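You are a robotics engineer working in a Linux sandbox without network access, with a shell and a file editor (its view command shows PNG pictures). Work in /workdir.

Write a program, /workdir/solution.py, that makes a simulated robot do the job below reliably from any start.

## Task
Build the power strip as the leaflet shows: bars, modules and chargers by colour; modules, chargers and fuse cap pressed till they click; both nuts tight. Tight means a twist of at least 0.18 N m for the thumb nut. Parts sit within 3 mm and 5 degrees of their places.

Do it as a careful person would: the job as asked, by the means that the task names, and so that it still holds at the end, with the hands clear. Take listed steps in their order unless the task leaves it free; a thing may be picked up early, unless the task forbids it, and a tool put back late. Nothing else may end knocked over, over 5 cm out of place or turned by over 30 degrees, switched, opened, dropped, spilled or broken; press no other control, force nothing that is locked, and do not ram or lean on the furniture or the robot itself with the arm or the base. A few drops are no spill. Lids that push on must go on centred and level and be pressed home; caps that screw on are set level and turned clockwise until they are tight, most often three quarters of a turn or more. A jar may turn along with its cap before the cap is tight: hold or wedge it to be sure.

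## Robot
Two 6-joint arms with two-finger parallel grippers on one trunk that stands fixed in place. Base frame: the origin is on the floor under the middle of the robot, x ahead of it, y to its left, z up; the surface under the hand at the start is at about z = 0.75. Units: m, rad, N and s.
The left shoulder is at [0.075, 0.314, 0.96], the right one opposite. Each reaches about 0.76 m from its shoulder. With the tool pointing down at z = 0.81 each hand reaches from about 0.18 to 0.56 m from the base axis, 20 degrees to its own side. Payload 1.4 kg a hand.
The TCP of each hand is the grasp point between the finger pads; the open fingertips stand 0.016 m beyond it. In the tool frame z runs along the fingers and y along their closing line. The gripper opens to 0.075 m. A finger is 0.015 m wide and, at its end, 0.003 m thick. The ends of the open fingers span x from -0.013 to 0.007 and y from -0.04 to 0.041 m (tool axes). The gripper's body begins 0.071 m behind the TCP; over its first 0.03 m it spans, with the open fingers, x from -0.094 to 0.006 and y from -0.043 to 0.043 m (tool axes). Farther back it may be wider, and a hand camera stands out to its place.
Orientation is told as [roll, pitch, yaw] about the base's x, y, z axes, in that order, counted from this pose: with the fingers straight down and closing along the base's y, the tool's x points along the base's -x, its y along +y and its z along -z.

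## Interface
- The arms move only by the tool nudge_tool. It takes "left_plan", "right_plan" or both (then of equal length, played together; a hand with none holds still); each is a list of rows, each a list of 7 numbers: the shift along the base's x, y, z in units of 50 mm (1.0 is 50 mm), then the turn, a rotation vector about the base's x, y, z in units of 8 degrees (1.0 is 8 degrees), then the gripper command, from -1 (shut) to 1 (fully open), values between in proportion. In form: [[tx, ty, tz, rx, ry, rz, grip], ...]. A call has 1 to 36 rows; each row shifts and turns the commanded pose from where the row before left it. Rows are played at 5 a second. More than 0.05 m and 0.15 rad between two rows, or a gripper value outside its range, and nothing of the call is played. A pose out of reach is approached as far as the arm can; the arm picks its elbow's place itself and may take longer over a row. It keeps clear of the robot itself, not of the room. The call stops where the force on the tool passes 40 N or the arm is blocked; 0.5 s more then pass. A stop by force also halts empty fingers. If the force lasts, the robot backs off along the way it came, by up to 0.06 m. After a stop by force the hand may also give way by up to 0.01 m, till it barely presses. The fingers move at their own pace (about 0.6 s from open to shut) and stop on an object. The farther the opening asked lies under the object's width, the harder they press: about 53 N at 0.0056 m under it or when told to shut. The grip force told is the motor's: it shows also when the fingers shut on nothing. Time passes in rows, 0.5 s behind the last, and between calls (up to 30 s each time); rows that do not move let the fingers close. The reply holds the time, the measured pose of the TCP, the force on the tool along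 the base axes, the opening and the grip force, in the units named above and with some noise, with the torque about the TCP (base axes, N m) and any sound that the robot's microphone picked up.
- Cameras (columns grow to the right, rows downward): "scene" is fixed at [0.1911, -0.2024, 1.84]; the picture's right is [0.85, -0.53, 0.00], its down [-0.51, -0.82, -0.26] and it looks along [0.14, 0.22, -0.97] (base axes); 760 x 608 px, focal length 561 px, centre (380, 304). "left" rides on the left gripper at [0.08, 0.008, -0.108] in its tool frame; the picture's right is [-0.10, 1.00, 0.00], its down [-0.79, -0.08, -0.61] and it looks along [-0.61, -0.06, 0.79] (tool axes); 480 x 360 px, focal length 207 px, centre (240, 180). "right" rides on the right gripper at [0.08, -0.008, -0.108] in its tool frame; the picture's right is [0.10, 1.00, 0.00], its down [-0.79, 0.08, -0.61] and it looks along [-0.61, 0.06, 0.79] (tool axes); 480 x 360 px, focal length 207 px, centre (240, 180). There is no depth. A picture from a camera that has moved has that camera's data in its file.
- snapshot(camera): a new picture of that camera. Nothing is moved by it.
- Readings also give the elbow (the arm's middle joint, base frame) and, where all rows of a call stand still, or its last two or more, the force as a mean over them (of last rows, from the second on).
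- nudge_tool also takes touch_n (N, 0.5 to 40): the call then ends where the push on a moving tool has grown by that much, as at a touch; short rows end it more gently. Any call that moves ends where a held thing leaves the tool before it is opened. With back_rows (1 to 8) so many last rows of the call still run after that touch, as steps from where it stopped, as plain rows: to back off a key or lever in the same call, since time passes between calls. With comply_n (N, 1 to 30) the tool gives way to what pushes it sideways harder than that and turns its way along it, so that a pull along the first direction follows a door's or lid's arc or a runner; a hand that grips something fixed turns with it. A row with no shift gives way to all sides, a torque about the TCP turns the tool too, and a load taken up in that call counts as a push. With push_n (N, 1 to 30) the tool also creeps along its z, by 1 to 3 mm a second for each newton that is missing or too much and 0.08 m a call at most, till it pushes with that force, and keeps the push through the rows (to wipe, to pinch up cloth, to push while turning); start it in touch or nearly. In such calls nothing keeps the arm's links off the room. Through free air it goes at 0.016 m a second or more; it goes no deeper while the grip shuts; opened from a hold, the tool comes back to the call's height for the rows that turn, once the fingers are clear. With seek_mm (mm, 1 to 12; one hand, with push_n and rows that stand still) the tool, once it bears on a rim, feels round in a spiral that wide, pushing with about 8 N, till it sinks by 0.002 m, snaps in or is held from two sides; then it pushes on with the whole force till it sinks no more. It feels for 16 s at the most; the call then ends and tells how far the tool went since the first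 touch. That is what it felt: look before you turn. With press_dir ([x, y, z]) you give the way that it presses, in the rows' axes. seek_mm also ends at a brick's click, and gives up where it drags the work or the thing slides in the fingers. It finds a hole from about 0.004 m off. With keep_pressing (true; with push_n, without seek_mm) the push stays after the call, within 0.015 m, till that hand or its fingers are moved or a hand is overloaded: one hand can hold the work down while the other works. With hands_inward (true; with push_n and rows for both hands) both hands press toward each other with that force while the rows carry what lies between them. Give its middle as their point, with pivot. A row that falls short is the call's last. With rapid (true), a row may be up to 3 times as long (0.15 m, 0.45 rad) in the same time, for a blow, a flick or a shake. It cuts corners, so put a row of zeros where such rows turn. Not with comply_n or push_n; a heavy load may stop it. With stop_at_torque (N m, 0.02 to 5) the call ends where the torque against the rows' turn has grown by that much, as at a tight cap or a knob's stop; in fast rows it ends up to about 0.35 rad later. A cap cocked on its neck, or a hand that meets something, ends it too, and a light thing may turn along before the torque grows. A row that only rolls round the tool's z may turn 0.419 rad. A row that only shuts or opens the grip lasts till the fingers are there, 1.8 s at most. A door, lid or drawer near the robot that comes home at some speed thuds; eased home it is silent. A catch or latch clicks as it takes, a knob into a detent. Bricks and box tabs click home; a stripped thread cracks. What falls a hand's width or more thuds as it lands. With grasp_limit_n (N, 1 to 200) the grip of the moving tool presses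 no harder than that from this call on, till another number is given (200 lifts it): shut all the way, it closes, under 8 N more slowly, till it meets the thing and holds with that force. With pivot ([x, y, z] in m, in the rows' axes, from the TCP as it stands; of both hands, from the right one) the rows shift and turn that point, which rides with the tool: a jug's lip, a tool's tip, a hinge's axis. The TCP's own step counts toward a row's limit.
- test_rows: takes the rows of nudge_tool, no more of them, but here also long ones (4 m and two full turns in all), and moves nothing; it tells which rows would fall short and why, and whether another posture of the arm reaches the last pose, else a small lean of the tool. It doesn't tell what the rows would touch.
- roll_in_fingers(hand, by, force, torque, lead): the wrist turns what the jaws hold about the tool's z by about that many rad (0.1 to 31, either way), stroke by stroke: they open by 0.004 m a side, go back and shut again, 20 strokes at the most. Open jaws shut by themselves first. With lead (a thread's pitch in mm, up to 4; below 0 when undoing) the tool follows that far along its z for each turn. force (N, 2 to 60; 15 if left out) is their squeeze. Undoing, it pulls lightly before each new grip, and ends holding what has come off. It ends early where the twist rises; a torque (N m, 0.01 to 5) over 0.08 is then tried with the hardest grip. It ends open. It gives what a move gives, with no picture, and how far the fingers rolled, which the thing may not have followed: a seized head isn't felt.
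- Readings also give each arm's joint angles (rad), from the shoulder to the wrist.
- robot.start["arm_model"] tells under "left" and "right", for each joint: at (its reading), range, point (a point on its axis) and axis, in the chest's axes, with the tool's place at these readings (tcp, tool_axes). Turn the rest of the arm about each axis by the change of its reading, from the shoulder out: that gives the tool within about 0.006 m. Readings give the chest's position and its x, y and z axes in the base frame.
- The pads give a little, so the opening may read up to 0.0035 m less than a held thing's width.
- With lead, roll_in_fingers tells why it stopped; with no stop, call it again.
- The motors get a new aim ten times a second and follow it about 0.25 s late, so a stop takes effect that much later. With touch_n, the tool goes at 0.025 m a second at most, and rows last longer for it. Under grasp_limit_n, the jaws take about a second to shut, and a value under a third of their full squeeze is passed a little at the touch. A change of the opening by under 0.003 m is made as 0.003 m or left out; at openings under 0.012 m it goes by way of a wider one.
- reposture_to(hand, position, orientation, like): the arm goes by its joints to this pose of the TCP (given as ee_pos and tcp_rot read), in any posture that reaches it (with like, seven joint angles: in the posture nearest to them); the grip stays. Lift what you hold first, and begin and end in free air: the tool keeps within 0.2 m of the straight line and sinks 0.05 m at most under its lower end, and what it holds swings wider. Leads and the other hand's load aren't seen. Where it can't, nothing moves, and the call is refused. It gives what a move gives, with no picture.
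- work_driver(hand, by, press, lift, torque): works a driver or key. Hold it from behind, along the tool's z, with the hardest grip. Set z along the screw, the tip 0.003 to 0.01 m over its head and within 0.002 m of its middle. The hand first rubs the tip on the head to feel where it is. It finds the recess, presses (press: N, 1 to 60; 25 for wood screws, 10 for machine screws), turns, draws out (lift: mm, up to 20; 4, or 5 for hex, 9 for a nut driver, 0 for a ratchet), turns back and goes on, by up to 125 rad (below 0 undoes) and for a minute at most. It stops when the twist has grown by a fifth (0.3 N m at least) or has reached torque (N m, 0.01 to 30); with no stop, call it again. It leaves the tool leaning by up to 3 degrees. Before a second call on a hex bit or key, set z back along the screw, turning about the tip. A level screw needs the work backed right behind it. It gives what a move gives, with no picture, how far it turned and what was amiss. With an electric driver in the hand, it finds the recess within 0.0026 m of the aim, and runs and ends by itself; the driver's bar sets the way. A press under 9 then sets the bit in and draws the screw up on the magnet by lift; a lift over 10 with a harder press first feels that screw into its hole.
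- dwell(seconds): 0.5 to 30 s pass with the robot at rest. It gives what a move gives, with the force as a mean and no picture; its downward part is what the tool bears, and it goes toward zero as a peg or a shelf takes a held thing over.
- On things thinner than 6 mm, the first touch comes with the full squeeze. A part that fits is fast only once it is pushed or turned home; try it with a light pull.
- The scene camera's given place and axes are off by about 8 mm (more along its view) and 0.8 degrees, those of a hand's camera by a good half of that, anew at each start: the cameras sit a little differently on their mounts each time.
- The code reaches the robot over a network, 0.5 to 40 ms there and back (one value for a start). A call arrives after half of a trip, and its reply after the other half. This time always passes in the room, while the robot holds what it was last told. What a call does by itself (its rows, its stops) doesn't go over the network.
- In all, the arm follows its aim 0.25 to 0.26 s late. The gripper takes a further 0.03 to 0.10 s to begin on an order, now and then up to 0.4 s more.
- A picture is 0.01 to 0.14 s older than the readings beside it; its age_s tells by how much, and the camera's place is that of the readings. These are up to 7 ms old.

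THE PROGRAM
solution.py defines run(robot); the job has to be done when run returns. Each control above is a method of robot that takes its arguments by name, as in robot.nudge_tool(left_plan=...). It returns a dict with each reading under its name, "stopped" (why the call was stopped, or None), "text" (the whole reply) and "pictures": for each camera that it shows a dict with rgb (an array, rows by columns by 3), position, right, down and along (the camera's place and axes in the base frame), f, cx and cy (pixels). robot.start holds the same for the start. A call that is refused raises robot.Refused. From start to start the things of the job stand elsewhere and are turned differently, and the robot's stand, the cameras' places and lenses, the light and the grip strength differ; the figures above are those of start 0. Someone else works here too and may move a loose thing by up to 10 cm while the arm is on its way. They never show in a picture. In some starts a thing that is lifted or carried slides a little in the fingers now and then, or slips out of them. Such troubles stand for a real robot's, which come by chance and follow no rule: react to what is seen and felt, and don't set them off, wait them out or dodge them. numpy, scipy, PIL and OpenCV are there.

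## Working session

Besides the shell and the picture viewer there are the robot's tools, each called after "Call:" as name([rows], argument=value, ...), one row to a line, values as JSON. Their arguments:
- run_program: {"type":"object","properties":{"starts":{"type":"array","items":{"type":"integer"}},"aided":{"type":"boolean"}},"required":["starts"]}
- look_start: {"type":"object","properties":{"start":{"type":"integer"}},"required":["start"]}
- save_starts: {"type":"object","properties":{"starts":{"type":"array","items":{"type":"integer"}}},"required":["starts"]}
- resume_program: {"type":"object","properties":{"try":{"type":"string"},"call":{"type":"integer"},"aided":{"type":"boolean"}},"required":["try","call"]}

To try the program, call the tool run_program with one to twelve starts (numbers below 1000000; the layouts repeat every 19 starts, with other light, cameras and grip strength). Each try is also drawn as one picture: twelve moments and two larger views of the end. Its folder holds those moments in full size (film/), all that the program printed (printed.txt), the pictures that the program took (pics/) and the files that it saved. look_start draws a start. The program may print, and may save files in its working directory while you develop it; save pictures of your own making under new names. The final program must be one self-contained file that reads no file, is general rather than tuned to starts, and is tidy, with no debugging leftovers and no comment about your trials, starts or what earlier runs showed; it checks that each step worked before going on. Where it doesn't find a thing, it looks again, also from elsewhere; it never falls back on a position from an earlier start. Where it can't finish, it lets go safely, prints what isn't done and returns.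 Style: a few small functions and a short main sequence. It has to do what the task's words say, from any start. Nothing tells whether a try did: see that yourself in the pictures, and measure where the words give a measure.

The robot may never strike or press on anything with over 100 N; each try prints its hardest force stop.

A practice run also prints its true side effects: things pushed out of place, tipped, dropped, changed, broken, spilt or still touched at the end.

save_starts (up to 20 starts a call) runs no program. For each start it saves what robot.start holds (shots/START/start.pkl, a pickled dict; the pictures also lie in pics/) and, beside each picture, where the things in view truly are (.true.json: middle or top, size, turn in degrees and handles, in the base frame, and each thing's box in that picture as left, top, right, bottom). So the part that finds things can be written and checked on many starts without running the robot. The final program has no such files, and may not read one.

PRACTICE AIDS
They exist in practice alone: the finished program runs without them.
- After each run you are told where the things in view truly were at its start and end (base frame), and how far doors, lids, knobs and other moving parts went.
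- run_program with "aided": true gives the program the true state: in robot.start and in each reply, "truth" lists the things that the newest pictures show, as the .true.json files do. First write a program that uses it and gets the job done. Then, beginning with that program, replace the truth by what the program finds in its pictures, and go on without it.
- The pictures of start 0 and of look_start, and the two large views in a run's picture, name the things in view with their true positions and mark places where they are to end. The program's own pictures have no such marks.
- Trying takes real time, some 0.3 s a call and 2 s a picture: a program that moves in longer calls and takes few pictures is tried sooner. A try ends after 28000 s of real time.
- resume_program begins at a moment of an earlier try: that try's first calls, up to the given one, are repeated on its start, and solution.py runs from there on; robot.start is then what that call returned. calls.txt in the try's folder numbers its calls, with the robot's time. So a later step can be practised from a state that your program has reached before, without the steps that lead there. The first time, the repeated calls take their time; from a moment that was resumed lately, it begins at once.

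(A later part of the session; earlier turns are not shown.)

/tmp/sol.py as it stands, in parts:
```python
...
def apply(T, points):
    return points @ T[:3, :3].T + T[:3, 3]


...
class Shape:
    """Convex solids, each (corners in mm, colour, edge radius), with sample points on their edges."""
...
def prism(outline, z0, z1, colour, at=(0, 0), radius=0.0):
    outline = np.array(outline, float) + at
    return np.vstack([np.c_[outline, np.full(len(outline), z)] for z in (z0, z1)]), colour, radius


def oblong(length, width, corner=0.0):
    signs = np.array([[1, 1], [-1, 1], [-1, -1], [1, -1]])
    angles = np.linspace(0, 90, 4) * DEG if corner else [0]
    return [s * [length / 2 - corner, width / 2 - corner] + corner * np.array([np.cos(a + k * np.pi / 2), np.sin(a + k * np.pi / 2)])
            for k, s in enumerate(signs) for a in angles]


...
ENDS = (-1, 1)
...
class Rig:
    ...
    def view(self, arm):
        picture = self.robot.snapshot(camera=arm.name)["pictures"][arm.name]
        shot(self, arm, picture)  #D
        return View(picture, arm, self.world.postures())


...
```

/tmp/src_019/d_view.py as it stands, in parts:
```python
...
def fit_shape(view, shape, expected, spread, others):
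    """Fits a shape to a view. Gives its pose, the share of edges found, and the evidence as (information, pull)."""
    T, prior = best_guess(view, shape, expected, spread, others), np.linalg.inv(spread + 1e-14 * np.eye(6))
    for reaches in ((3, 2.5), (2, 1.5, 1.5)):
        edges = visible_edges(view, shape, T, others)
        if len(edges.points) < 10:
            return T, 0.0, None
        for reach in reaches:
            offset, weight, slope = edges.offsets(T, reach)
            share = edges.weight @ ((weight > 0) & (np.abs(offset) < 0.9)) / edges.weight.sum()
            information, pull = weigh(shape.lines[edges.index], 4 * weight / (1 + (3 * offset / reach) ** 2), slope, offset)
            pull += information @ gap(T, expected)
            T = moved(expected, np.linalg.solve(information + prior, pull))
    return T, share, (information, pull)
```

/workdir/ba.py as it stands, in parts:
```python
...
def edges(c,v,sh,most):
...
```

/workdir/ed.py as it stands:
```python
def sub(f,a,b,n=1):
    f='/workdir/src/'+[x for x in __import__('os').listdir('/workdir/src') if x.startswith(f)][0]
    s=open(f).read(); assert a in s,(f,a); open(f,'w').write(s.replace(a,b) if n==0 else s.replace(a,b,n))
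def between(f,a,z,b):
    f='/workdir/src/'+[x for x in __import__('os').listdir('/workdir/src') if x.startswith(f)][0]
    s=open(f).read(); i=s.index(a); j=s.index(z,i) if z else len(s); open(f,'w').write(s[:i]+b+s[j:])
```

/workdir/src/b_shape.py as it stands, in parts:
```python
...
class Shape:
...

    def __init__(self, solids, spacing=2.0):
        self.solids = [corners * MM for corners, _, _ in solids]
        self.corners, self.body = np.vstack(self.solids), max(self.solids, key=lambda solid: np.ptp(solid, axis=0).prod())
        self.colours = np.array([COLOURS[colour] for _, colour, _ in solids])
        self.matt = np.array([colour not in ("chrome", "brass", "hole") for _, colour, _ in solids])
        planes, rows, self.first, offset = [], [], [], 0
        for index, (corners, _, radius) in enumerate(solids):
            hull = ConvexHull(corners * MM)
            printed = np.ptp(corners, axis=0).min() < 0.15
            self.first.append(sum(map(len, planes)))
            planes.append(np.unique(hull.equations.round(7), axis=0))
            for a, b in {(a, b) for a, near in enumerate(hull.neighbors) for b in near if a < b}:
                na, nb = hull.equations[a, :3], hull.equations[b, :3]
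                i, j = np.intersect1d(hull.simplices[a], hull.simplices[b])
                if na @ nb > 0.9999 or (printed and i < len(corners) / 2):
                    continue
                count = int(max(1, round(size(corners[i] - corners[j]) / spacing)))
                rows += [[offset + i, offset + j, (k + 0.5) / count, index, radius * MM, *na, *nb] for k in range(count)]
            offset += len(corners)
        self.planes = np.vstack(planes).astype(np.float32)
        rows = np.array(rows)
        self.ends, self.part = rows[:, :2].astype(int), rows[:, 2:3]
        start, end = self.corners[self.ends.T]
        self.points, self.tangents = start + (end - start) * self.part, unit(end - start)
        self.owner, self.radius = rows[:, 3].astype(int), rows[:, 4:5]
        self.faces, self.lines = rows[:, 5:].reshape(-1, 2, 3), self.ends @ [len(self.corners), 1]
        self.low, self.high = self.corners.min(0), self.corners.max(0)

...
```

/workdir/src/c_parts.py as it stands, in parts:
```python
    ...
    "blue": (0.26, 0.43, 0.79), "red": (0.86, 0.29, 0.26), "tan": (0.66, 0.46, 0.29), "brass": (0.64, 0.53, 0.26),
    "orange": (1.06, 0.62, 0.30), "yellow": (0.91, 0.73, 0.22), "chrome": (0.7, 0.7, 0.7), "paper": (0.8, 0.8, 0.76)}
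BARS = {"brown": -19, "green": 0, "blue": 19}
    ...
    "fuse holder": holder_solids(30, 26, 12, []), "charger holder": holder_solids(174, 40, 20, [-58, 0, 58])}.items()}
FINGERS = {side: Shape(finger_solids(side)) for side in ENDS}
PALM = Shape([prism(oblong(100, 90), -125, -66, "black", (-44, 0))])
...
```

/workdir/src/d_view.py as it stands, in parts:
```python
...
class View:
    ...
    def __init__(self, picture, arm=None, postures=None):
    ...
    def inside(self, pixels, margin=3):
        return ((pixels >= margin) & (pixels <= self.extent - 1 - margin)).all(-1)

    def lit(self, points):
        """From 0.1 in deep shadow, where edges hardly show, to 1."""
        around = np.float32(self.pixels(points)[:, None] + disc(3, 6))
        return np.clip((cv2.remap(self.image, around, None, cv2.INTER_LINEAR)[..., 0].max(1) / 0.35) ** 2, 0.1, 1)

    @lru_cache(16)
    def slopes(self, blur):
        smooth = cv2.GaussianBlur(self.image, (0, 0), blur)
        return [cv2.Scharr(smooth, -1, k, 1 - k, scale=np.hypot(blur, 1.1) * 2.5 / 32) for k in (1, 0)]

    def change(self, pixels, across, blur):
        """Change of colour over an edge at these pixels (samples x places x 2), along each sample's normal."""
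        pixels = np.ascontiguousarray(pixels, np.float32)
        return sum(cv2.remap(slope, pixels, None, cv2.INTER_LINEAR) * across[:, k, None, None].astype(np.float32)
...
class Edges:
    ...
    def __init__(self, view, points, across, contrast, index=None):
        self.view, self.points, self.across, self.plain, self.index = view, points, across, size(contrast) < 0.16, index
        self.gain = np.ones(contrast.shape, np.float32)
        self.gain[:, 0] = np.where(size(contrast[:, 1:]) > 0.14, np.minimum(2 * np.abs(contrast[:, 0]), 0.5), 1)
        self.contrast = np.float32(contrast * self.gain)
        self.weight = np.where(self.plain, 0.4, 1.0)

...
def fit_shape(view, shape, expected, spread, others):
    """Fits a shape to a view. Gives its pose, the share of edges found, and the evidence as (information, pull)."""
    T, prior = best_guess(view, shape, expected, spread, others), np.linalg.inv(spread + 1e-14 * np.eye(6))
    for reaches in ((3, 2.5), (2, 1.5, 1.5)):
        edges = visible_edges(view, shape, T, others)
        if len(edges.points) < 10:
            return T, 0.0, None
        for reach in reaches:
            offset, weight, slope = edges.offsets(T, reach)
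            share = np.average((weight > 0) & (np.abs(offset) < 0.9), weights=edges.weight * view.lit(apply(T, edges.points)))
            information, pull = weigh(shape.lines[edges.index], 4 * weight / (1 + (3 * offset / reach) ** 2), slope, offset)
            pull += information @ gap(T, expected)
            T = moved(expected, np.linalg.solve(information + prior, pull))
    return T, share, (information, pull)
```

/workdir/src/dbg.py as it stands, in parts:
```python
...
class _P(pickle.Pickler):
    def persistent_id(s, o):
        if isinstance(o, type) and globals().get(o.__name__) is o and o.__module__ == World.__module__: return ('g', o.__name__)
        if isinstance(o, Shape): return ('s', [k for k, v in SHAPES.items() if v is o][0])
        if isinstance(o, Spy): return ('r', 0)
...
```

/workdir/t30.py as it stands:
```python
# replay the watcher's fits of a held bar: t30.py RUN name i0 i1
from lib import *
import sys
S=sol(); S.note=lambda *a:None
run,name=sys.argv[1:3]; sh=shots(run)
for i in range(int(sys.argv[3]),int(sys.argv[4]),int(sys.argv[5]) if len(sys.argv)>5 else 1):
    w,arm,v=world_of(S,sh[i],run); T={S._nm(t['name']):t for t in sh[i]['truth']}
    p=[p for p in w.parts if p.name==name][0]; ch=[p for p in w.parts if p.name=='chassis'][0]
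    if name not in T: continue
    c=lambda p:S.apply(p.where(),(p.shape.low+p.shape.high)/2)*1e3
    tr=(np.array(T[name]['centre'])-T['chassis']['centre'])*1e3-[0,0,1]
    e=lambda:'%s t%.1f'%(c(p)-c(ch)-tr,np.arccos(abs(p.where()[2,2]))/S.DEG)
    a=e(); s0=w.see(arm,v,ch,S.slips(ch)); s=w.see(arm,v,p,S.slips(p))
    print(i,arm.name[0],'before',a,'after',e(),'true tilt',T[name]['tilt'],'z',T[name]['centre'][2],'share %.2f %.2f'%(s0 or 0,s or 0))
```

View /workdir/v/a.png

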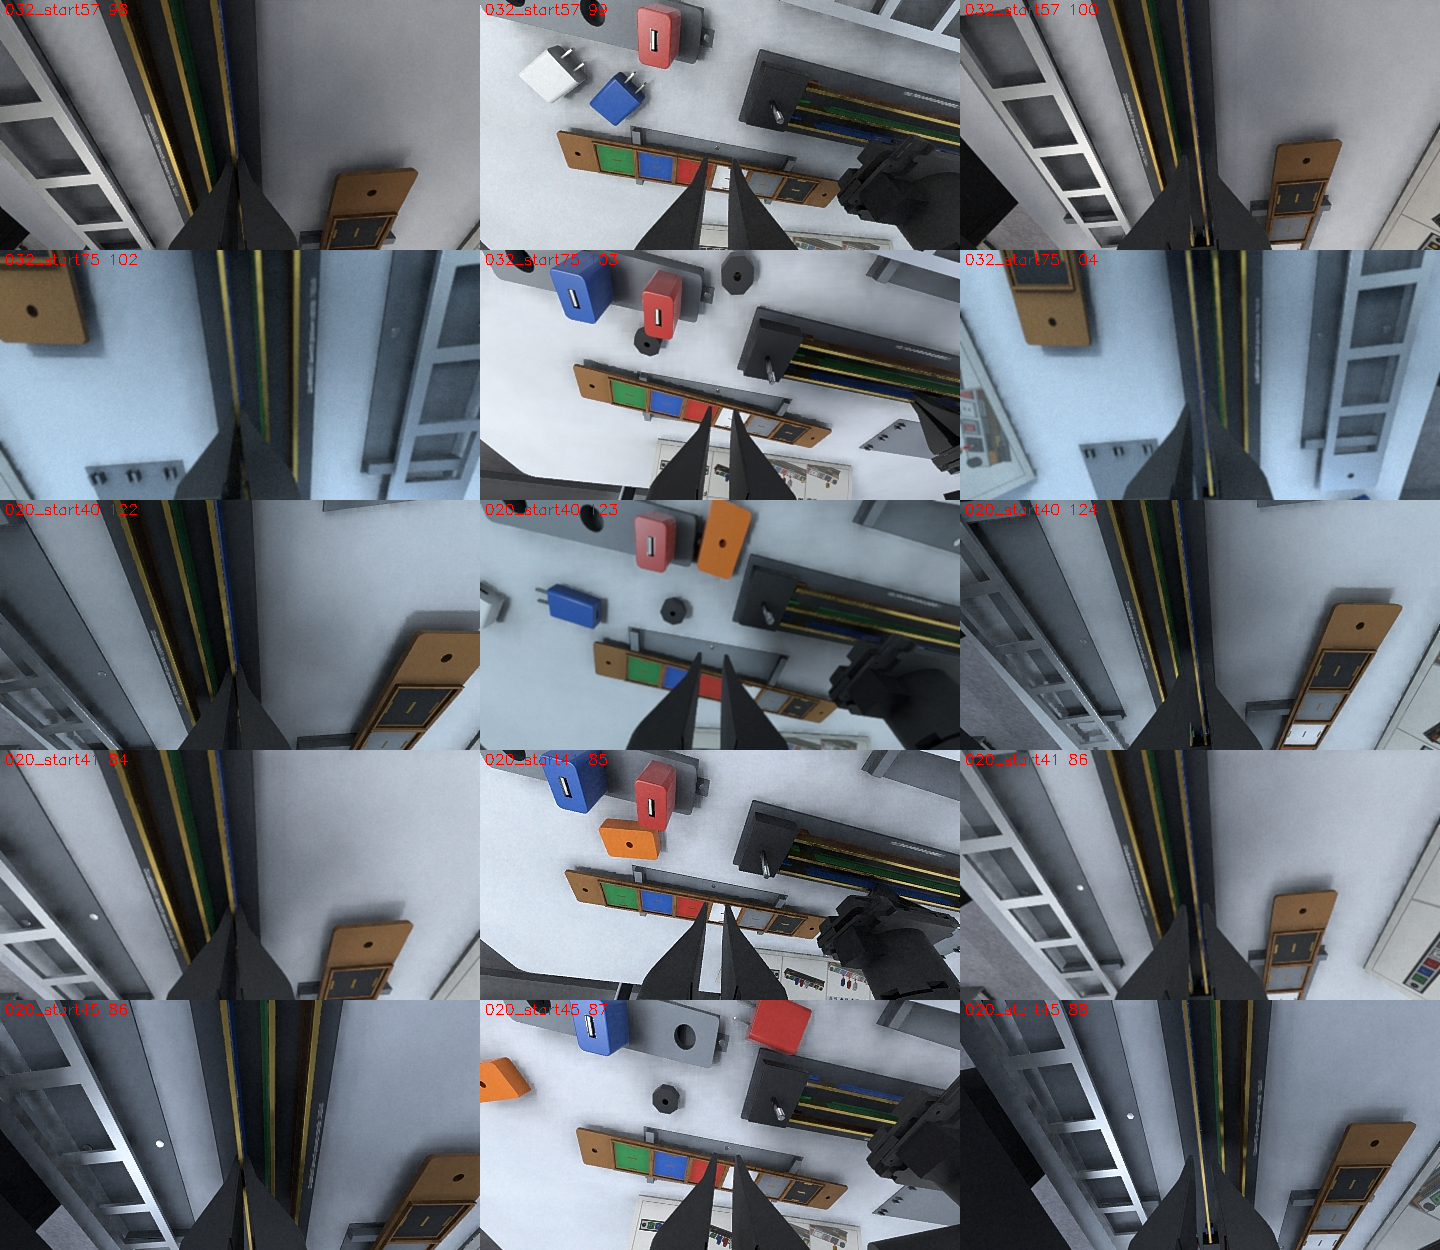

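```bash
cd /workdir && export OMP_NUM_THREADS=1 && python3 - <<'E'
from ed import *
sub('d_view', """            share = np.average((weight > 0) & (np.abs(offset) < 0.9), weights=edges.weight * view.lit(apply(T, edges.points)))
""","""            share = edges.weight @ ((weight > 0) & (np.abs(offset) < 0.9)) / edges.weight.sum()
""")
between('d_view', "    def lit(", "    @lru_cache(16)", "")
sub('b_shape', "def __init__(self, solids, spacing=2.0):", "def __init__(self, solids, spacing=2.0, least=1):")
sub('b_shape', "for index, (corners, _, radius) in", "for index, (corners, colour, radius) in")
sub('b_shape', "if na @ nb > 0.9999 or (printed and i < len(corners) / 2):", 'if na @ nb > 0.9999 or colour == "shade" or (printed and i < len(corners) / 2):')
sub('b_shape', "int(max(1, round(", "int(max(least, round(")
sub('c_parts', '"paper": (0.8, 0.8, 0.76)}', '"paper": (0.8, 0.8, 0.76),\n    "gleam": (0.58, 0.50, 0.27), "shade": (0.18, 0.18, 0.15)}')
sub('c_parts', "FINGERS = {", '''# Over the dark chassis, a bar shows only by its gleaming edge.
SHADED_BAR = Shape([prism(oblong(289, 3), -9, 9, "shade")] + [prism(oblong(289, 3), 9 * end, 9.1 * end, "gleam") for end in ENDS], 4, 12)
FINGERS = {''')
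sub('dbg', "        if isinstance(o, Shape): return", "        if o is SHADED_BAR: return ('g', 'SHADED_BAR')\n        if isinstance(o, Shape): return")
E
grep -n "lru_cache(16)" -B3 -A2 src/d_view.py; sed -i 's/    if name not in T: continue/    if name not in T: continue\n    for q in w.parts:\n        if q.kind=="bar" and q.parent: q.shape=S.SHADED_BAR/' t30.py; python3 t30.py 032_start58 'green bar' 50 132 4
```

```text
26-    def inside(self, pixels, margin=3):
27-        return ((pixels >= margin) & (pixels <= self.extent - 1 - margin)).all(-1)
28-
29:    @lru_cache(16)
30-    def slopes(self, blur):
31-        smooth = cv2.GaussianBlur(self.image, (0, 0), blur)
50 r before [0.6 1.  3.6] t1.0 after [ 0.4  0.8 -2.2] t5.7 true tilt 5 z 0.807 share 0.69 0.92
54 r before [ 1.   1.5 -0.9] t0.3 after [ 1.   0.9 -1.3] t0.2 true tilt 1 z 0.79 share 0.79 0.98
58 r before [0.1 1.1 1.8] t0.6 after [-0.4 -0.7 -1.3] t2.3 true tilt 3 z 0.787 share 0.80 0.96
62 r before [0.7 1.4 1.6] t0.2 after [ 0.2 -0.9 -1.6] t2.0 true tilt 3 z 0.778 share 0.74 0.92
66 r before [0.8 2.1 1.8] t0.1 after [ 0.3 -0.5 -1.4] t2.1 true tilt 3 z 0.775 share 0.75 0.81
70 r before [0.1 2.2 1.7] t0.3 after [-0.4  0.4 -1.2] t2.1 true tilt 3 z 0.773 share 0.71 0.74
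74 r before [0.1 2.2 2.1] t0.4 after [-0.3  0.7 -0.5] t1.9 true tilt 2 z 0.771 share 0.76 0.75
78 r before [0.3 2.2 1.7] t0.2 after [-0.   0.3 -0.5] t1.6 true tilt 2 z 0.771 share 0.79 0.74
82 r before [0.3 2.5 1.7] t0.2 after [-0.1  2.5 -0.3] t1.7 true tilt 2 z 0.771 share 0.79 0.73
86 r before [-0.   2.7  1.7] t0.4 after [-0.2  0.4 -0.1] t1.5 true tilt 2 z 0.77 share 0.79 0.69
90 r before [-0.   3.   1.9] t0.5 after [-0.1  0.9 -0.7] t0.5 true tilt 1 z 0.767 share 0.77 0.68
94 r before [0.  2.6 1.9] t0.9 after [ 0.   0.7 -0.5] t0.4 true tilt 1 z 0.767 share 0.73 0.76
98 r before [0.2 1.2 4.1] t4.1 after [ 0.1 -1.3 -1.3] t0.4 true tilt 3 z 0.772 share 0.76 0.83
102 r before [0.3 0.7 5.1] t0.8 after [ 0.2 -1.   3.7] t0.4 true tilt 2 z 0.769 share 0.76 0.65
106 r before [-0.2  0.7  4.6] t0.8 after [-0.2 -2.8  2.7] t1.0 true tilt 2 z 0.767 share 0.77 0.60
110 r before [0.6 0.5 4.4] t0.7 after [ 0.6 -0.8  0.4] t0.8 true tilt 2 z 0.767 share 0.74 0.73
114 r before [0.5 0.7 4.4] t0.7 after [ 0.5 -0.6  0.3] t0.8 true tilt 2 z 0.767 share 0.70 0.79
118 r before [0.6 1.1 4.3] t0.6 after [ 0.7 -1.   0.5] t0.7 true tilt 2 z 0.767 share 0.74 0.73
122 r before [-0.1  1.1  4.2] t0.5 after [-0.1 -0.9  0.5] t0.6 true tilt 2 z 0.767 share 0.77 0.68
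126 r before [-0.2  1.1  4.2] t0.6 after [-0.3 -0.3  2.4] t0.8 true tilt 2 z 0.767 share 0.76 0.65
130 r before [-0.   0.9  4.1] t0.6 after [-0.  -0.7  0.5] t0.2 true tilt 1 z 0.767 share 0.78 0.66
```

```bash
cd /workdir && for r in 018_start39 018_start40 018_start45 020_start39; do echo == $r; grep -v -E '^see|shot|miss|route|KEEP' runs/$r/log.txt | grep -B4 -m1 "left the tool" | sed -E "s/ +/ /g" | cut -c1-210; done; ./sm 020; ./sm 032 | cut -c1-900
```

```text
== 018_start39
#143 205.5 l 2 {'grasp_limit_n': 200} at [674.6 252.3 777.5] lag [ 4.4 -1.5 -4.8] F [0.5 0.6 3.7] w 2.8
#144 207.4 l 7 at [672.9 252.2 788.9] lag [ 3.6 0.8 21.4] F [ 8.4 -0.8 -5.4] w 2.5
 TRUE green bar est [683. 167.8 772.1] 92.7 true {'centre': [0.677, 0.163, 0.766], 'size': [0.289, 0.003, 0.018], 'yaw': -86.0, 'tilt': 11, 'foot_top_z': [0.75, 0.782]}
in hand [-1.6 -1.2 0.1 0.5 -0.2 0.8] 0.0025
#146 211.1 l 13 at [556.5 77.4 836.7] lag [0. 0. 0.] F [-0.1 0.3 0.6] w 0.0 stopped in row 11 (left hand): the held thing left the tool; the commanded pose is now the measured one
== 018_start40
#287 380.0 l 2 {'grasp_limit_n': 200} at [226.1 369.6 780.8] lag [ 1.8 -1. -0.9] F [-0.6 0.3 -0.1] w 39.4
#288 381.9 l 7 at [228.7 369.5 810.7] lag [0.6 0.1 1.9] F [ 2.2 1. -1.4] w 39.4
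 TRUE white module est [228.2 369.3 794.8] 21.8 true {'centre': [0.229, 0.366, 0.794], 'size': [0.044, 0.044, 0.028], 'yaw': 22.0, 'tilt': 0, 'foot_top_z': [0.779, 0.808]}
in hand [ 0. -0. -0. -0.2 -0.1 -0.2] 0.0394
#290 383.9 l 40 at [294.8 348. 823.6] lag [0. 0. 0.] F [-2.1 -0.4 0.4] w 0.0 stopped in row 7 (left hand): the held thing left the tool; the commanded pose is now the measured one
== 018_start45
#98 187.7 l 2 at [513.7 313. 768.2] lag [-2.5 -0.2 -1.6] F [-0.2 -0.7 0.5] w 32.1
#99 188.7 l 2 at [513.5 312.8 768. ] lag [-6. -1.3 -7.5] F [-0.2 -0.3 1.6] w 32.1
 TRUE green bar est [516.9 272.8 751.2] 95.9 true {'centre': [0.508, 0.271, 0.751], 'size': [0.289, 0.003, 0.018], 'yaw': -84.0, 'tilt': 90, 'foot_top_z': [0.75, 0.753]}
#101 189.9 l 2 {'grasp_limit_n': 200} at [510.1 312.5 767.2] lag [-2.2 -1.4 -7.3] F [-1.2 0.1 2.4] w 16.9
#102 190.8 l 7 at [508.6 313. 775.4] lag [0. 0. 0.] F [-0.9 0.5 -0.9] w 0.0 stopped in row 3 (left hand): the held thing left the tool; the commanded pose is now the measured one
== 020_start39
#113 182.2 l 5 at [675.1 172.1 775.6] lag [ 1.4 0.4 22.9] F [ 3. -0.6 -4.6] w 3.7
#114 183.2 l 2 {'grasp_limit_n': 200} at [675.3 172.2 775.8] lag [ 1.2 0.2 22.7] F [ 7.6 -1.6 -4.3] w 3.1
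 TRUE green bar est [680.6 168. 762.3] 93.4 true {'centre': [0.678, 0.164, 0.761], 'size': [0.289, 0.003, 0.018], 'yaw': -87.0, 'tilt': 11, 'foot_top_z': [0.752, 0.77]}
in hand [ 0.2 0.5 -0.6 1. 1.1 0.1] 0.0031
#116 186.2 l 13 at [570. 5.2 832.6] lag [0. 0. 0.] F [-0.7 0.4 -0.7] w 0.0 stopped in row 10 (left hand): the held thing left the tool; the commanded pose is now the measured one
== 57 L0 #1135: broBA greBA bluBA:h1 DE blaMO:s22:[-0.7 -2.9 2.6 -3.8 -0. -0.4] greMO:s22 whiMO:h6:s22 redMO:s22 bluMO:h7:s22 greMO:h1:s22 endBL endBL facPL:h20 thuNU:h2 T:23/0.0 thuNU T:24/-0.08 FU fusCA:h2:s22:[-0.8 -1.1 3. 0.5 0.5 -0.2] whiCH:h1:s22 redCH:s22 bluCH:s22
== 58 L1 #349: broBA:h1 greBA:h3:h1:h1:h1:h1:h1:h1:h1:h1:h1:h1:h1:h1:h1:h1:h1:h1:h1:h1:h1:h1:h1 <<green bar it does not go in>> <<green bar the hand cannot get there>> <<green bar the hand cannot get there>> <<green bar the hand cannot get there>>
== 60 L3 #45:
== 62 L5 #41:
== 64 L7 #152: broBA greBA {#104 3 (left hand): the held thing left the tool; the commanded pose is now the } <<green bar the arm was stopped>> {#125 2 (left hand): the force on the tool passed its limit at 40 N (the readings} <<green bar the fingers did not close on it>> {#137 2 (left hand): the held thing left the tool; the commanded pose is now the } <<green bar the fingers did not close on it>> {#149 3 (left hand): the held thing left the tool; the commanded pose is now the } <<green bar the arm was stopped>>
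== 68 L11 #48:
== 74 L17 #41:
== 75 L18 #1370: broBA greBA:h1 bluBA:h1 DE blaMO:s22 greMO:h1:s22 whiMO:s22 redMO:s22 bluMO:h2:s22 greMO:s22 endBL endBL facPL thuNU T:23/-0.01 thuNU T:24/-0.09 FU fusCA:NOSNAP:h1:NOSNAP:h1:NOSNAP:h1:NOSNAP:h1:NOSNAP:h1:NOSNAP:h1:NOSNAP:h1:NOSNAP:h1:NOSNAP:h1:NOSNAP:h1:NOSNAP:h1:NOSNAP:h1:NOSNAP:h1:NOSNAP:h1:NOSNAP:h1:NOSNAP:h1:NOSNAP:h1:NOSNAP:h1:NOSNAP:h1:NOSNAP:h1:NOSNAP:h1:NOSNAP:h1:NOSNAP:h1:NOSNAP:h1:NOSNAP <<fuse cap it does not go in>>:s29 whiCH <<white charger it is not where it was>>:s22 redCH:s22 bluCH:s22Traceback (most recent call last):
  File "/workdir/./sm", line 11, in <module>
    elif l.startswith('PRESSED'): w=l.split(); out+=(':h%d'%b if b else '')+(':s'+w[2] if w[1]=='True' else ':NOSNAP' if int(w[2])>33 else ''); b=0
                                                                                                                         ~~~^^^^^^
ValueError: invalid literal for int() with base 10: '[-0.9'
```

```bash
cd /workdir && sed -n '/^#288/,$p' runs/018_start40/log.txt | cut -c1-200 | head -20; ls runs/018_start40 runs/018_start40/film | tr '\n' ' '; grep -n "^29[0-1]\|^ *29[01]" runs/018_start40/calls.txt | cut -c1-600; cat runs/018_start40/printed.txt | head
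```

```text
#288 381.9 l 7  at [228.7 369.5 810.7] lag [0.6 0.1 1.9] F [ 2.2  1.  -1.4] w 39.4
#289 shot 136 left
see left white module 181 0.86 False [-0.   0.2  0.   0.1  0.2 -0.1]
  TRUE white module est [228.2 369.3 794.8] 21.8 true {'centre': [0.229, 0.366, 0.794], 'size': [0.044, 0.044, 0.028], 'yaw': 22.0, 'tilt': 0, 'foot_top_z': [0.779, 0.808]}
in hand [ 0.  -0.  -0.  -0.2 -0.1 -0.2] 0.0394
route left 37 0.0226 0.0183
#290 383.9 l 40  at [294.8 348.  823.6] lag [0. 0. 0.] F [-2.1 -0.4  0.4] w 0.0 stopped in row 7 (left hand): the held thing left the tool; the commanded pose is now the measured one
TROUBLE white module the arm was stopped
runs/018_start40: calls.txt film film.png log.txt pics printed.txt shots.pkl solution.py state_105_over_green_bar.pkl state_146_green_bar.pkl state_158_over_blue_bar.pkl state_190_blue_bar.pkl state_202_over_deck.pkl state_225_deck.pkl state_238_over_black_module.pkl state_254_black_module.pkl state_265_over_grey_module.pkl state_279_grey_module.pkl state_48_stock.pkl state_60_over_brown_bar.pkl state_92_brown_bar.pkl  runs/018_start40/film: 00_0s.png 01_17s.png 02_44s.png 03_61s.png 04_87s.png 05_141s.png 06_176s.png 07_208s.png 08_247s.png 09_291s.png 10_343s.png 11_384s.png 290:290 383.9 s nudge_tool
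white module: the arm was stopped
Traceback (most recent call last):
  File "solution.py", line 1556, in run
    install(rig, part, end)
    ~~~~~~~^^^^^^^^^^^^^^^^
  File "solution.py", line 1476, in install
```

View /workdir/runs/018_start40/film/11_384s.png

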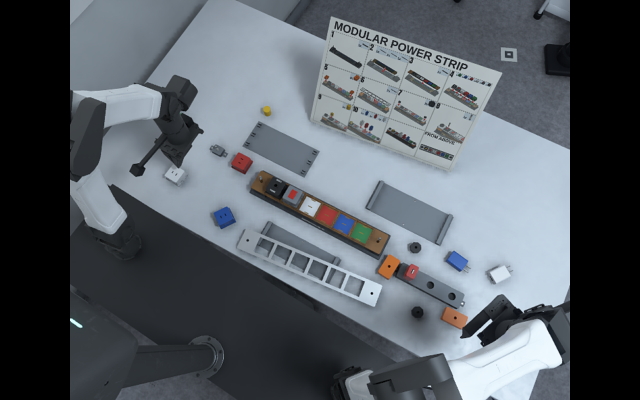

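```bash
cd /workdir && export OMP_NUM_THREADS=1 && ./st 032_start75 '===== carry fuse cap' 62 'miss|KEEP|route|see .* (module|plate|deck|bar|block|nut|chassis|holder)|^#.* (l|r) [0-9]' 150
```

```text
===== carry fuse cap
way fuse cap 3.5252 [(0, 1489, 12)] 24 2
#940 shot 282 left
see left fuse cap 57 0.97 False [-0.2 0.1 0.8 -0.1 -0.1 0.3]
#942 shot 283 left
see left fuse cap 57 0.91 False [-0.2 -0.3 0.7 -0.1 0.8 -0.5]
#944 shot 284 left
see left fuse cap 57 0.92 False [0.2 -0.1 0.8 -0. 0.1 -0.1]
 TRUE fuse cap est [426.2 394.2 761.9] 120.9 true None
#947 shot 285 left
see left fuse cap 50 0.6 False [-0.2 0.8 0.6 0.5 0.3 0.4]
 TRUE fuse cap est [428.5 394. 790.8] 120.8 true None
in hand [-2.1 -0.3 -0.7 -0.5 0.4 0.1] 0.0198
#949 shot 286 left
see left fuse cap 55 0.79 True [-0.2 -1.1 -0.3 4.9 -0.3 -0.4]
see left fuse 32 0.73 False [-0. -0. -0. -0. 0.2 -0.1]
 off 35.3 [-1.6 -1.3 14.2 -0.6 0.4 0. ] [0. 0.] False [0.8 -0.4 0.9]
#951 shot 287 left
see left fuse cap 56 0.79 False [0. 0. 0. 0. 0. 0.]
 off 13.7 [0.5 1. 13.1 0.1 -0.2 -0.1] [0. 0.] False [0.8 -0.3 -0.8]
#953 shot 288 left
see left fuse cap 56 0.79 False [0. 0. 0. 0. 0. 0.]
 off 13.1 [-0.5 -0.1 6.7 0. 0.1 0.1] [0. 0.] False [-1.1 0.8 -0.4]
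#955 shot 289 left
see left fuse cap 56 0.85 False [0. 0. 0. 0. 0. 0.]
 off 7.2 [0.6 1.9 8.1 0.6 -0.2 -0.2] [0. 0.] False [0. -0.1 0.8]
#957 shot 290 left
see left fuse cap 56 0.93 False [0. 0. 0. 0. 0. 0.]
 off 8.1 [0.3 0.6 4.6 0.2 -0.1 0.3] [0. 0.] False [0.3 -0.1 1. ]
#959 shot 291 left
see left fuse cap 56 0.89 False [0. 0. 0. 0. 0. 0.]
 off 4.6 [0.1 -0.2 2.9 0.1 -0. -0.2] [0. 0.] False [-0.4 0.4 0.9]
#961 shot 292 left
see left fuse cap 56 0.94 True [0. -0.2 -2.5 0.9 0.1 0.1]
 off 4.0 [-0.4 -0.6 1.4 -0.1 0.3 0.3] [0. 0.] False [1.7 -0.5 2. ]
#963 shot 293 left
see left fuse cap 56 0.91 False [0. 0. 0. 0. 0. 0.]
 off [-0. -1.3 0.4 -0.1 0.2 -0.1]
PRESSED False 34 [0.4 -0.2 -0.8 0.6 0.2 0.2]
 off 0.9 [1.6 -0.2 1.1 0. 0.1 -0.2] [-0. 0.] True [-0.6 -0.4 1.2]
#973 shot 294 left
see left fuse cap 56 0.85 True [0.2 2.2 0.2 -3.6 0.5 0.4]
 off [-0.2 -3.2 1. -0.5 0.3 -0.3]
PRESSED False 34 [-1.6 -3.2 1.9 -0.3 0.9 0.4]
 off 2.6 [1.4 0.8 3.4 0.4 -0.1 0.1] [0. -0.] True [-0.2 -0.7 -0.4]
#983 shot 295 left
see left fuse cap 55 0.95 True [0.3 2.5 -0.6 -12.5 0.5 0.7]
 off 5.5 [-3.3 -4.7 -1.9 1.7 -0.8 0.2] [0. -0.] False [0.2 0.9 -0.5]
#985 shot 296 left
see left fuse cap 48 0.88 False [0. 0. 0. 0. 0. 0.]
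 off [-3.4 -3.8 1.6 1.7 -0.5 0.3]
PRESSED False 34 [-2. -4.1 0.5 1.6 -1. 0.2]
 off 1.2 [-3.1 -4. 0.4 1.6 -0.6 0.1] [0.2 0.2] True [-0.1 -0.1 1.4]
#995 shot 297 left
see left fuse cap 57 0.88 False [0. 0. 0. 0. 0. 0.]
 off [-3.3 -4.2 1.7 1.6 -0.7 0.2]
PRESSED False 34 [-3.3 -4.7 1.8 2.8 -2.1 0.6]
 off 0.8 [-4.1 -3.8 1.8 1.5 -0.7 0.2] [-0.4 -0.1] True [2.2 -1.6 4. ]
#1005 shot 298 left
see left fuse cap 57 0.92 True [0.1 1.2 -1.4 -4.3 -0.1 0.2]
 off [-4.2 -7.8 1.9 4.9 -2.3 0.2]
PRESSED False 34 [-1.6 -5.6 3.2 8.1 -5.4 0.8]
```

```bash
cd /workdir && export OMP_NUM_THREADS=1 && python3 sh.py 032_start75 284 285 286 289 292 293 294 295 298 -s 3 -c 160,80,320,220 -k 3; sed -n '/^#949 /,/^#964 /p' runs/032_start75/log.txt | cut -c1-110 | sed -E "s/ +/ /g" | head -24
```

```text
#949 shot 286 left
see left fuse cap 55 0.79 True [-0.2 -1.1 -0.3 4.9 -0.3 -0.4]
see left chassis 407 0.73 False [-0.5 -0.4 -0.9 0. -0.2 0. ]
see left face plate 500 0.61 False [-0.1 0.3 -0.8 -0.2 -0.1 0. ]
see left black module 150 0.58 False [ 0.1 0.1 0. 0.1 -0.1 -0.1]
see left grey module 149 0.73 False [-0. 0. 0. 0.1 -0. -0. ]
see left fuse 32 0.73 False [-0. -0. -0. -0. 0.2 -0.1]
see left end block 28 0.57 False [ 0. 0. 0. -0. 0. 0.]
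see left thumb nut 107 0.91 False [ 0. 0. 0.2 0. -0. 0. ]
#950 1519.3 l 3 at [526.9 102.3 848.1] lag [-0.4 -0.7 5.4] F [ 0.8 -0.4 0.9] w 19.8
 off 35.3 [-1.6 -1.3 14.2 -0.6 0.4 0. ] [0. 0.] False [ 0.8 -0.4 0.9]
#951 shot 287 left
see left fuse cap 56 0.79 False [0. 0. 0. 0. 0. 0.]
see left chassis 500 0.81 False [ 0.4 0.8 0.2 0.1 0. -0.2]
see left deck 499 0.4 False [0. 0. 0. 0. 0. 0.]
see left face plate 500 0.62 False [-0.2 -0.1 -0.1 -0. 0. 0. ]
see left black module 115 0.73 False [ 0. 0.1 -0. 0.1 -0. 0. ]
see left grey module 135 0.72 False [-0. 0. -0. 0. 0. 0.]
see left brown bar 126 0.32 False [0. 0. 0. 0. 0. 0.]
see left end block 42 0.53 False [ 0. 0.1 0.1 -0.1 0. 0. ]
see left thumb nut 106 0.81 False [ 0. -0. 0. 0. -0. 0.]
#952 1521.7 l 3 at [529.1 100.6 846.9] lag [-1.7 0.3 -0.8] F [ 0.8 -0.3 -0.8] w 19.8
 off 13.7 [ 0.5 1. 13.1 0.1 -0.2 -0.1] [0. 0.] False [ 0.8 -0.3 -0.8]
#953 shot 288 left
```

View /workdir/v/a.png

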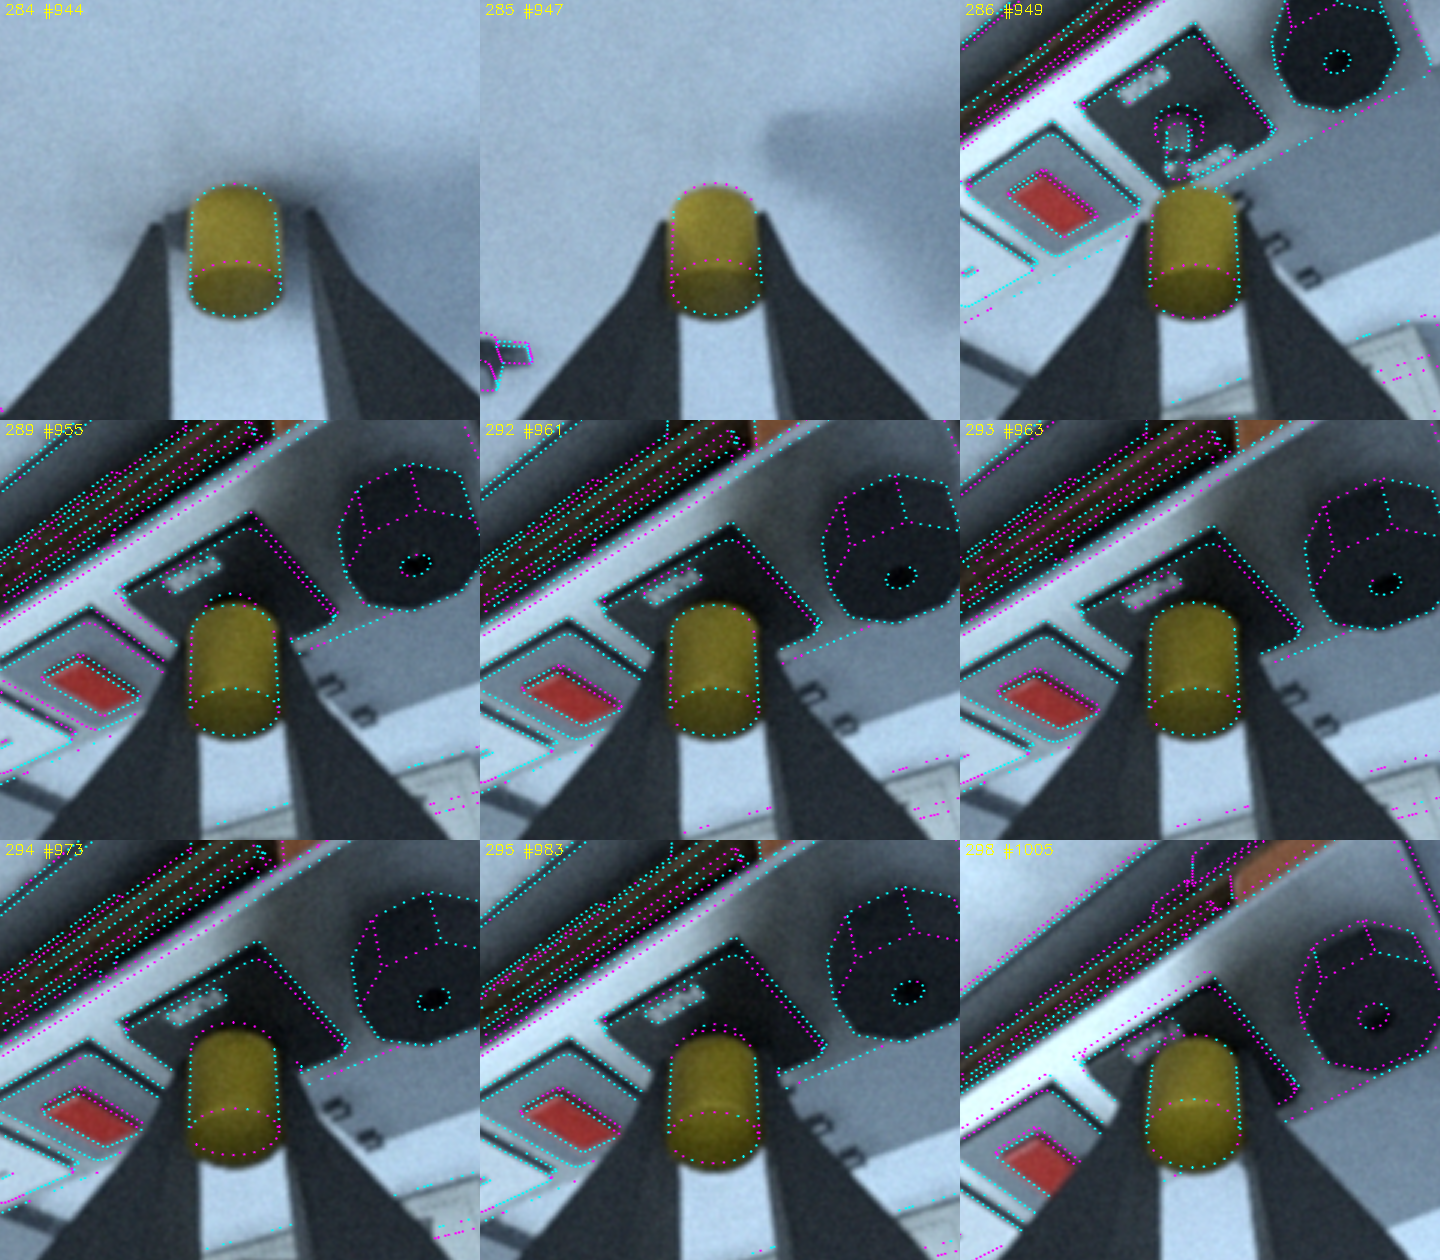

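```bash
cd /workdir && export OMP_NUM_THREADS=1 && f(){ sed -n "/===== carry $1/,/^PLACED/p" runs/032_start57/log.txt | grep -E "^  off|True \[|in hand|^way|PRESSED" | sed -E "s/ +/ /g; s/\[ /[/g" | cut -c1-120; }; f 'white module'; f 'face plate' | awk 'NR<22 || NR%3==0'
```

```text
way white module 3.1705 [(0, 14, 1)] 2 2
in hand [-0.8 0.2 0.6 -0.5 -0.3 -0.1] 0.0392
 off 28.8 [-0.7 0.5 13.4 0.1 0.1 -0.1] [0. 0.] False [-0.4 0.4 0.4]
 off 13.6 [0. -0.1 6.7 -0.2 0.2 -0. ] [0. 0.] False [-0.1 -0.7 0. ]
see left white module 171 0.78 True [0.1 -0.5 0.5 -2.5 -0.2 0.1]
 off 5.7 [-0.7 0.5 3.6 0.3 0.1 -0.1] [0. 0.] False [-0.1 0. 1.3]
 off 4.0 [-1. 0.6 3.9 0.3 0.1 0.1] [0. 0.] False [0.5 0.1 3.3]
 off 4.0 [-0.8 -0.1 3.6 0.2 0.1 0.2] [-0. 0.] True [-0.1 0.1 4.2]
 off 3.7 [-0.2 -0.2 3.6 0.1 0.2 -0.1] [0. -0.] True [0. -0.5 3.7]
 off 3.8 [-1. -0.2 3.9 0.2 0.1 0.1] [0.2 0.2] True [1.4 0. 2.9]
 off 3.9 [2. 1.6 6.7 0.5 -0.1 -0.3] [-0.4 -0.1] True [-0.9 -0.2 4.3]
 off 6.8 [1.9 0.4 6.9 0.5 -0.2 0.2] [0.4 -0.3] True [-0.1 0.7 3.2]
 off 6.8 [0.1 -0.3 4.1 0.2 -0. -0.3] [-0.2 0.6] True [-0.7 1.2 0.7]
 off [-0.3 0.3 3.8 0.3 -0.1 0.2]
PRESSED True 22 [-0.2 -0.6 2.4 0.2 0.2 0.1]
PLACED white module True [-1.5 0.2 2.3 0.1 0.1 0.7]
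way face plate 3.1453 [(0, 45, 2)] 2 2
in hand [1. -0.1 -0.1 0.5 0.1 -0. ] 0.0577
 off 38.4 [-0.2 1. 23.3 -0.1 0.1 0.2] [0. 0.] False [-0.4 0.1 -1.5]
 off 24.2 [0.7 -1.2 17.5 -0.2 -0.4 -0.1] [0. 0.] False [0.6 0. -0.7]
see left face plate 500 0.68 True [0.2 -0.2 0.4 -0.5 -0. 0.1]
 off 18.6 [-0.3 -0.3 15.1 -0.1 0.2 0.2] [0. 0.] False [-1.1 -0.5 0.2]
 off 15.3 [-0. 0.3 11. 0. 0.1 -0.1] [0. 0.] False [1.4 -0.2 -0.8]
 off 11.8 [0.4 -0.1 8.8 0.2 -0.1 0.1] [0. 0.] False [1.6 -0.7 0.1]
 off 8.9 [0.7 0.4 8.3 0.1 -0.2 -0.2] [0. 0.] False [-0.3 0. -0.3]
 off 9.1 [0.4 -0.3 5.8 0.3 -0.4 -0. ] [0. 0.] False [1. 0.1 0.1]
see right face plate 500 0.77 True [-0.8 1.2 -1.3 0.8 -2. -1.4]
 off 11.5 [1.8 -0.4 8.5 -0.2 -0.6 -0.3] [0. 0.] False [-2.1 0.7 -0.1]
 off 11.0 [1.8 0.1 9.4 -0. -0.7 -0.3] [0. 0.] False [-0.7 -0.2 0.4]
 off 11.2 [1.6 0.1 9.4 0. -0.7 -0.2] [0. 0.] False [0.3 -0.6 2.3]
 off 11.2 [0.7 0.2 10.2 0.3 -0.3 -0.2] [-0. 0.] True [0.1 -0.6 -0.2]
 off 11.0 [0.6 -0.4 9.2 0.2 -0.4 -0.2] [-0. 0.] False [-2.9 1.1 2.8]
 off 10.8 [0.8 -0.2 10.1 0.2 -0.5 -0.2] [0. -0.] True [0.4 0.1 2.6]
see left face plate 500 0.64 True [0.2 -1.6 -1.1 0.1 0.2 -0.6]
 off 9.5 [-0. 0. 9.1 0.1 -0.1 -0. ] [0.2 0.2] True [-1. -0.9 1.3]
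 off 9.4 [-0.1 0.3 8.8 -0. 0.1 0.1] [0.2 0.2] False [0.3 0. 2.3]
 off 9.0 [-0.3 -0.1 8.6 -0.1 0. 0. ] [-0.4 -0.1] True [0.6 -0.8 1.9]
 off 11.4 [0.3 0.3 8.9 -0.1 -0.5 -0.1] [0.4 -0.3] False [0.2 -0.3 1.6]
 off 8.9 [0.1 -0. 8.6 -0.1 0. 0.1] [0.4 -0.3] False [0.3 -0.1 2.6]
 off 9.0 [-0.5 -0.2 7.6 -0.2 -0. 0.1] [-0.3 -0.6] True [0. -0.3 1.5]
see left face plate 500 0.69 True [0.3 -0.4 -0.2 -1.2 0.4 0.1]
 off 7.0 [0.9 -0.4 5.8 -0.4 -0.4 -0. ] [0.7 0.3] False [-0.8 1.6 -0.2]
 off 5.7 [0.2 -0.1 4.8 -0.4 -0.3 0. ] [0.7 0.3] False [-1.1 0.6 2.6]
 off 7.0 [-0.5 -0.5 5.5 -0.1 -0.1 0.2] [0.4 -0.8] True [-0.6 1.2 1.2]
 off 6.1 [0.1 0.2 5.8 -0.3 0.2 0.1] [0.3 0.9] True [0.1 0.5 0.9]
 off 5.9 [-0.2 0.5 5.3 0.1 -0.1 0. ] [-0.8 -0.5] False [-0.2 -0.6 2.9]
 off 5.7 [-0.5 0.9 8.9 -0.2 0.1 -0.2] [-0.6 0.8] True [1.2 -1.7 2.7]
 off 6.0 [0.9 0.7 7.1 -0.3 0.3 -0. ] [0.9 0.7] True [-1.2 -0.9 2.7]
 off 6.5 [-0.3 -0. 5.1 -0.1 -0.2 -0. ] [-1.2 0. ] False [-0.3 -0.2 1.7]
 off 9.0 [0.2 1. 9.7 0. 0. -0.1] [-0.1 1.2] True [-0.9 -0.3 1.2]
 off 6.8 [0.1 0.3 3.6 0.1 -0.2 -0. ] [-0.8 -1. ] False [0. -1.7 0.7]
PLACED face plate True [0.3 -0.1 1.3 -0.9 0.1 0.1]
```

```bash
cd /workdir && python3 - <<'E'
import glob,re,numpy as np
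for d in sorted(glob.glob('runs/0[23]*/log.txt')):
    last=''
    for l in open(d):
        if l.startswith('#') and 'shot' in l: last=l.strip()
        if l.startswith('see') and 'True' in l and 'bar' not in l and 'cap' not in l:
            v=np.array(l[l.index('[')+1:l.index(']')].split(),float)
            if np.abs(v[:2]).max()>2.5: print(d[5:-8],last,re.sub(' +',' ',l.strip()))
E
```

```text
020_start40 #369 shot 175 left see left red module 183 0.91 True [-0.2 -7.5 7.3 -0.3 -0.1 0.3]
032_start57 #1067 shot 391 right see right white charger 102 0.62 True [ 0.2 -2.6 -0.3 -0.4 -0.1 0.1]
032_start75 #1297 shot 348 right see right white charger 102 0.66 True [ 0.2 -3.4 -0.5 -1.7 -0.4 0.2]
```

```bash
cd /workdir && export OMP_NUM_THREADS=1 && grep -E "guess white charger" runs/032_start75/log.txt | sed -E "s/ +/ /g" | awk '$NF>0.4' | head -20; ./st 032_start75 '===== carry white charger' 24 'miss|KEEP|route|guess' 150
```

```text
guess white charger [ 537.5 -502.5 761. ] 0.8496
guess white charger [ 490. -510. 761.] 0.8525
guess white charger [ 490.9 -554. 761. ] 0.6219
guess white charger [ 489.7 -511. 761. ] 0.8579
===== carry white charger
way white charger 12.1567 [(1, 1816, 132), (1, 1773, 2)] 2 3
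#1254 2030.6 l 19 at [260. 480. 951.1] lag [-2.8 0.3 2.7] F [1.1 0.7 0.4] w 35.0
#1255 2035.3 r 20 at [539.9 -526.1 813.7] lag [1. -0.9 0.6] F [0.4 -0.2 0.1] w 57.8
#1256 shot 331 right
see right charger holder 206 0.89 False [2.3 2.5 -1.1 -0. -0. 0.3]
see right white charger 145 0.29 True [0. 0. 0. 0. 0. 0.]
TROUBLE white charger it is not where it was
#1257 2039.7 r 18 at [546.6 -419.4 930.8] lag [1.3 1.5 4.9] F [2.6 -0.8 0.3] w 57.8
#1258 shot 332 right
#1259 2042.2 r 9 at [428.7 -456.8 931.7] lag [0.2 -2.7 2.2] F [2.8 -0.9 0.4] w 57.8
#1260 shot 333 right
#1261 2044.7 r 9 at [410.8 -290.4 931.7] lag [-1.1 -2.3 1.4] F [2.1 0.2 0.1] w 57.8
#1262 shot 334 right
#1263 2047.5 r 11 at [291.3 -460.4 931.7] lag [0.1 -1.8 0. ] F [0.6 -0.3 -0. ] w 57.8
#1264 shot 335 right
discover white charger [0.34, 0.27, 0.27, 0.27, 0.19]
discover white charger [0.5, 0.41, 0.25, 0.19, 0.18]
see right white charger 126 0.19 False [0. 0. 0. 0. 0. 0.]
see right white charger 138 0.22 False [0. 0. 0. 0. 0. 0.]
see right white charger 134 0.31 False [0. 0. 0. 0. 0. 0.]
see right white charger 144 0.23 False [0. 0. 0. 0. 0. 0.]
see right white charger 133 0.15 False [0. 0. 0. 0. 0. 0.]
see right white charger 132 0.26 False [0. 0. 0. 0. 0. 0.]
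```

```bash
cd /workdir && cat > sr.py <<'E'
# min shares of the step's part by phase
import glob,re,sys,collections
D=collections.defaultdict(list)
for d in sorted(sum([glob.glob('runs/%s*/log.txt'%r) for r in sys.argv[1:]],[])):
    name=None; buf=[]
    for l in open(d):
        if l.startswith('====='): name=re.sub(r'^(carry|tighten|install) ','',l[6:].strip()); buf=[]
        elif name and l.startswith('see') and ' '+name+' ' in l and re.search(name+r' \d',l): buf.append(float(l.split('[')[0].split()[-2]))
        elif l.startswith('discover'): buf=[]
        elif l.startswith('in hand') and buf: D[name,'hand'].append(buf[-1]); D[name,'appr']+=buf[-4:-2]; buf=[]
        elif l.startswith('PLACED') and buf: D[name,'placed'].append(buf[-1]); D[name,'fit']+=buf[:-1]; buf=[]
for n in dict.fromkeys(k[0] for k in D):
    print('%-14s'%n,*['%s %s'%(p,sorted(D[n,p])[:2]) for p in('appr','hand','fit','placed')])
E
python3 sr.py 032_start57 032_start75 020
```

```text
brown bar      appr [0.82, 0.85] hand [0.79, 0.83] fit [0.45, 0.5] placed [0.75, 0.92]
green bar      appr [0.65, 0.68] hand [0.64, 0.77] fit [0.18, 0.21] placed [0.84, 0.98]
blue bar       appr [0.94, 0.94] hand [0.91, 0.91] fit [0.29, 0.37] placed [0.9, 0.95]
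deck           appr [0.67, 0.67] hand [0.67, 0.71] fit [0.6, 0.63] placed [0.68, 0.76]
black module   appr [0.78, 0.8] hand [0.81, 0.82] fit [0.59, 0.63] placed [0.61, 0.64]
grey module    appr [0.76, 0.78] hand [0.76, 0.84] fit [0.67, 0.71] placed [0.7, 0.83]
white module   appr [0.63, 0.66] hand [0.79, 0.84] fit [0.63, 0.68] placed [0.9, 0.91]
red module     appr [0.79, 0.83] hand [0.7, 0.91] fit [0.51, 0.55] placed [0.82, 0.92]
blue module    appr [0.86, 0.87] hand [0.66, 0.89] fit [0.61, 0.64] placed [0.73, 0.87]
green module   appr [0.76, 0.82] hand [0.81, 0.87] fit [0.75, 0.79] placed [0.89, 0.89]
end block      appr [0.86, 0.87] hand [0.75, 0.8] fit [0.74, 0.74] placed [0.8, 0.8]
face plate     appr [0.82, 0.83] hand [0.75, 0.77] fit [0.35, 0.39] placed [0.71, 0.73]
thumb nut      appr [0.84, 0.9] hand [0.81, 0.83] fit [0.69, 0.74] placed [0.88, 0.88]
fuse           appr [0.81, 0.84] hand [0.71, 0.77] fit [0.76, 0.82] placed [0.67, 0.93]
fuse cap       appr [0.83, 0.86] hand [0.6, 0.74] fit [0.64, 0.79] placed [0.87, 0.95]
white charger  appr [0.75, 0.77] hand [0.68, 0.8] fit [0.56, 0.56] placed [0.89, 0.89]
red charger    appr [0.93, 0.93] hand [0.61, 0.62] fit [0.49, 0.51] placed [0.88, 0.91]
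blue charger   appr [0.93, 0.94] hand [0.68, 0.78] fit [0.49, 0.5] placed [0.81, 0.86]
```

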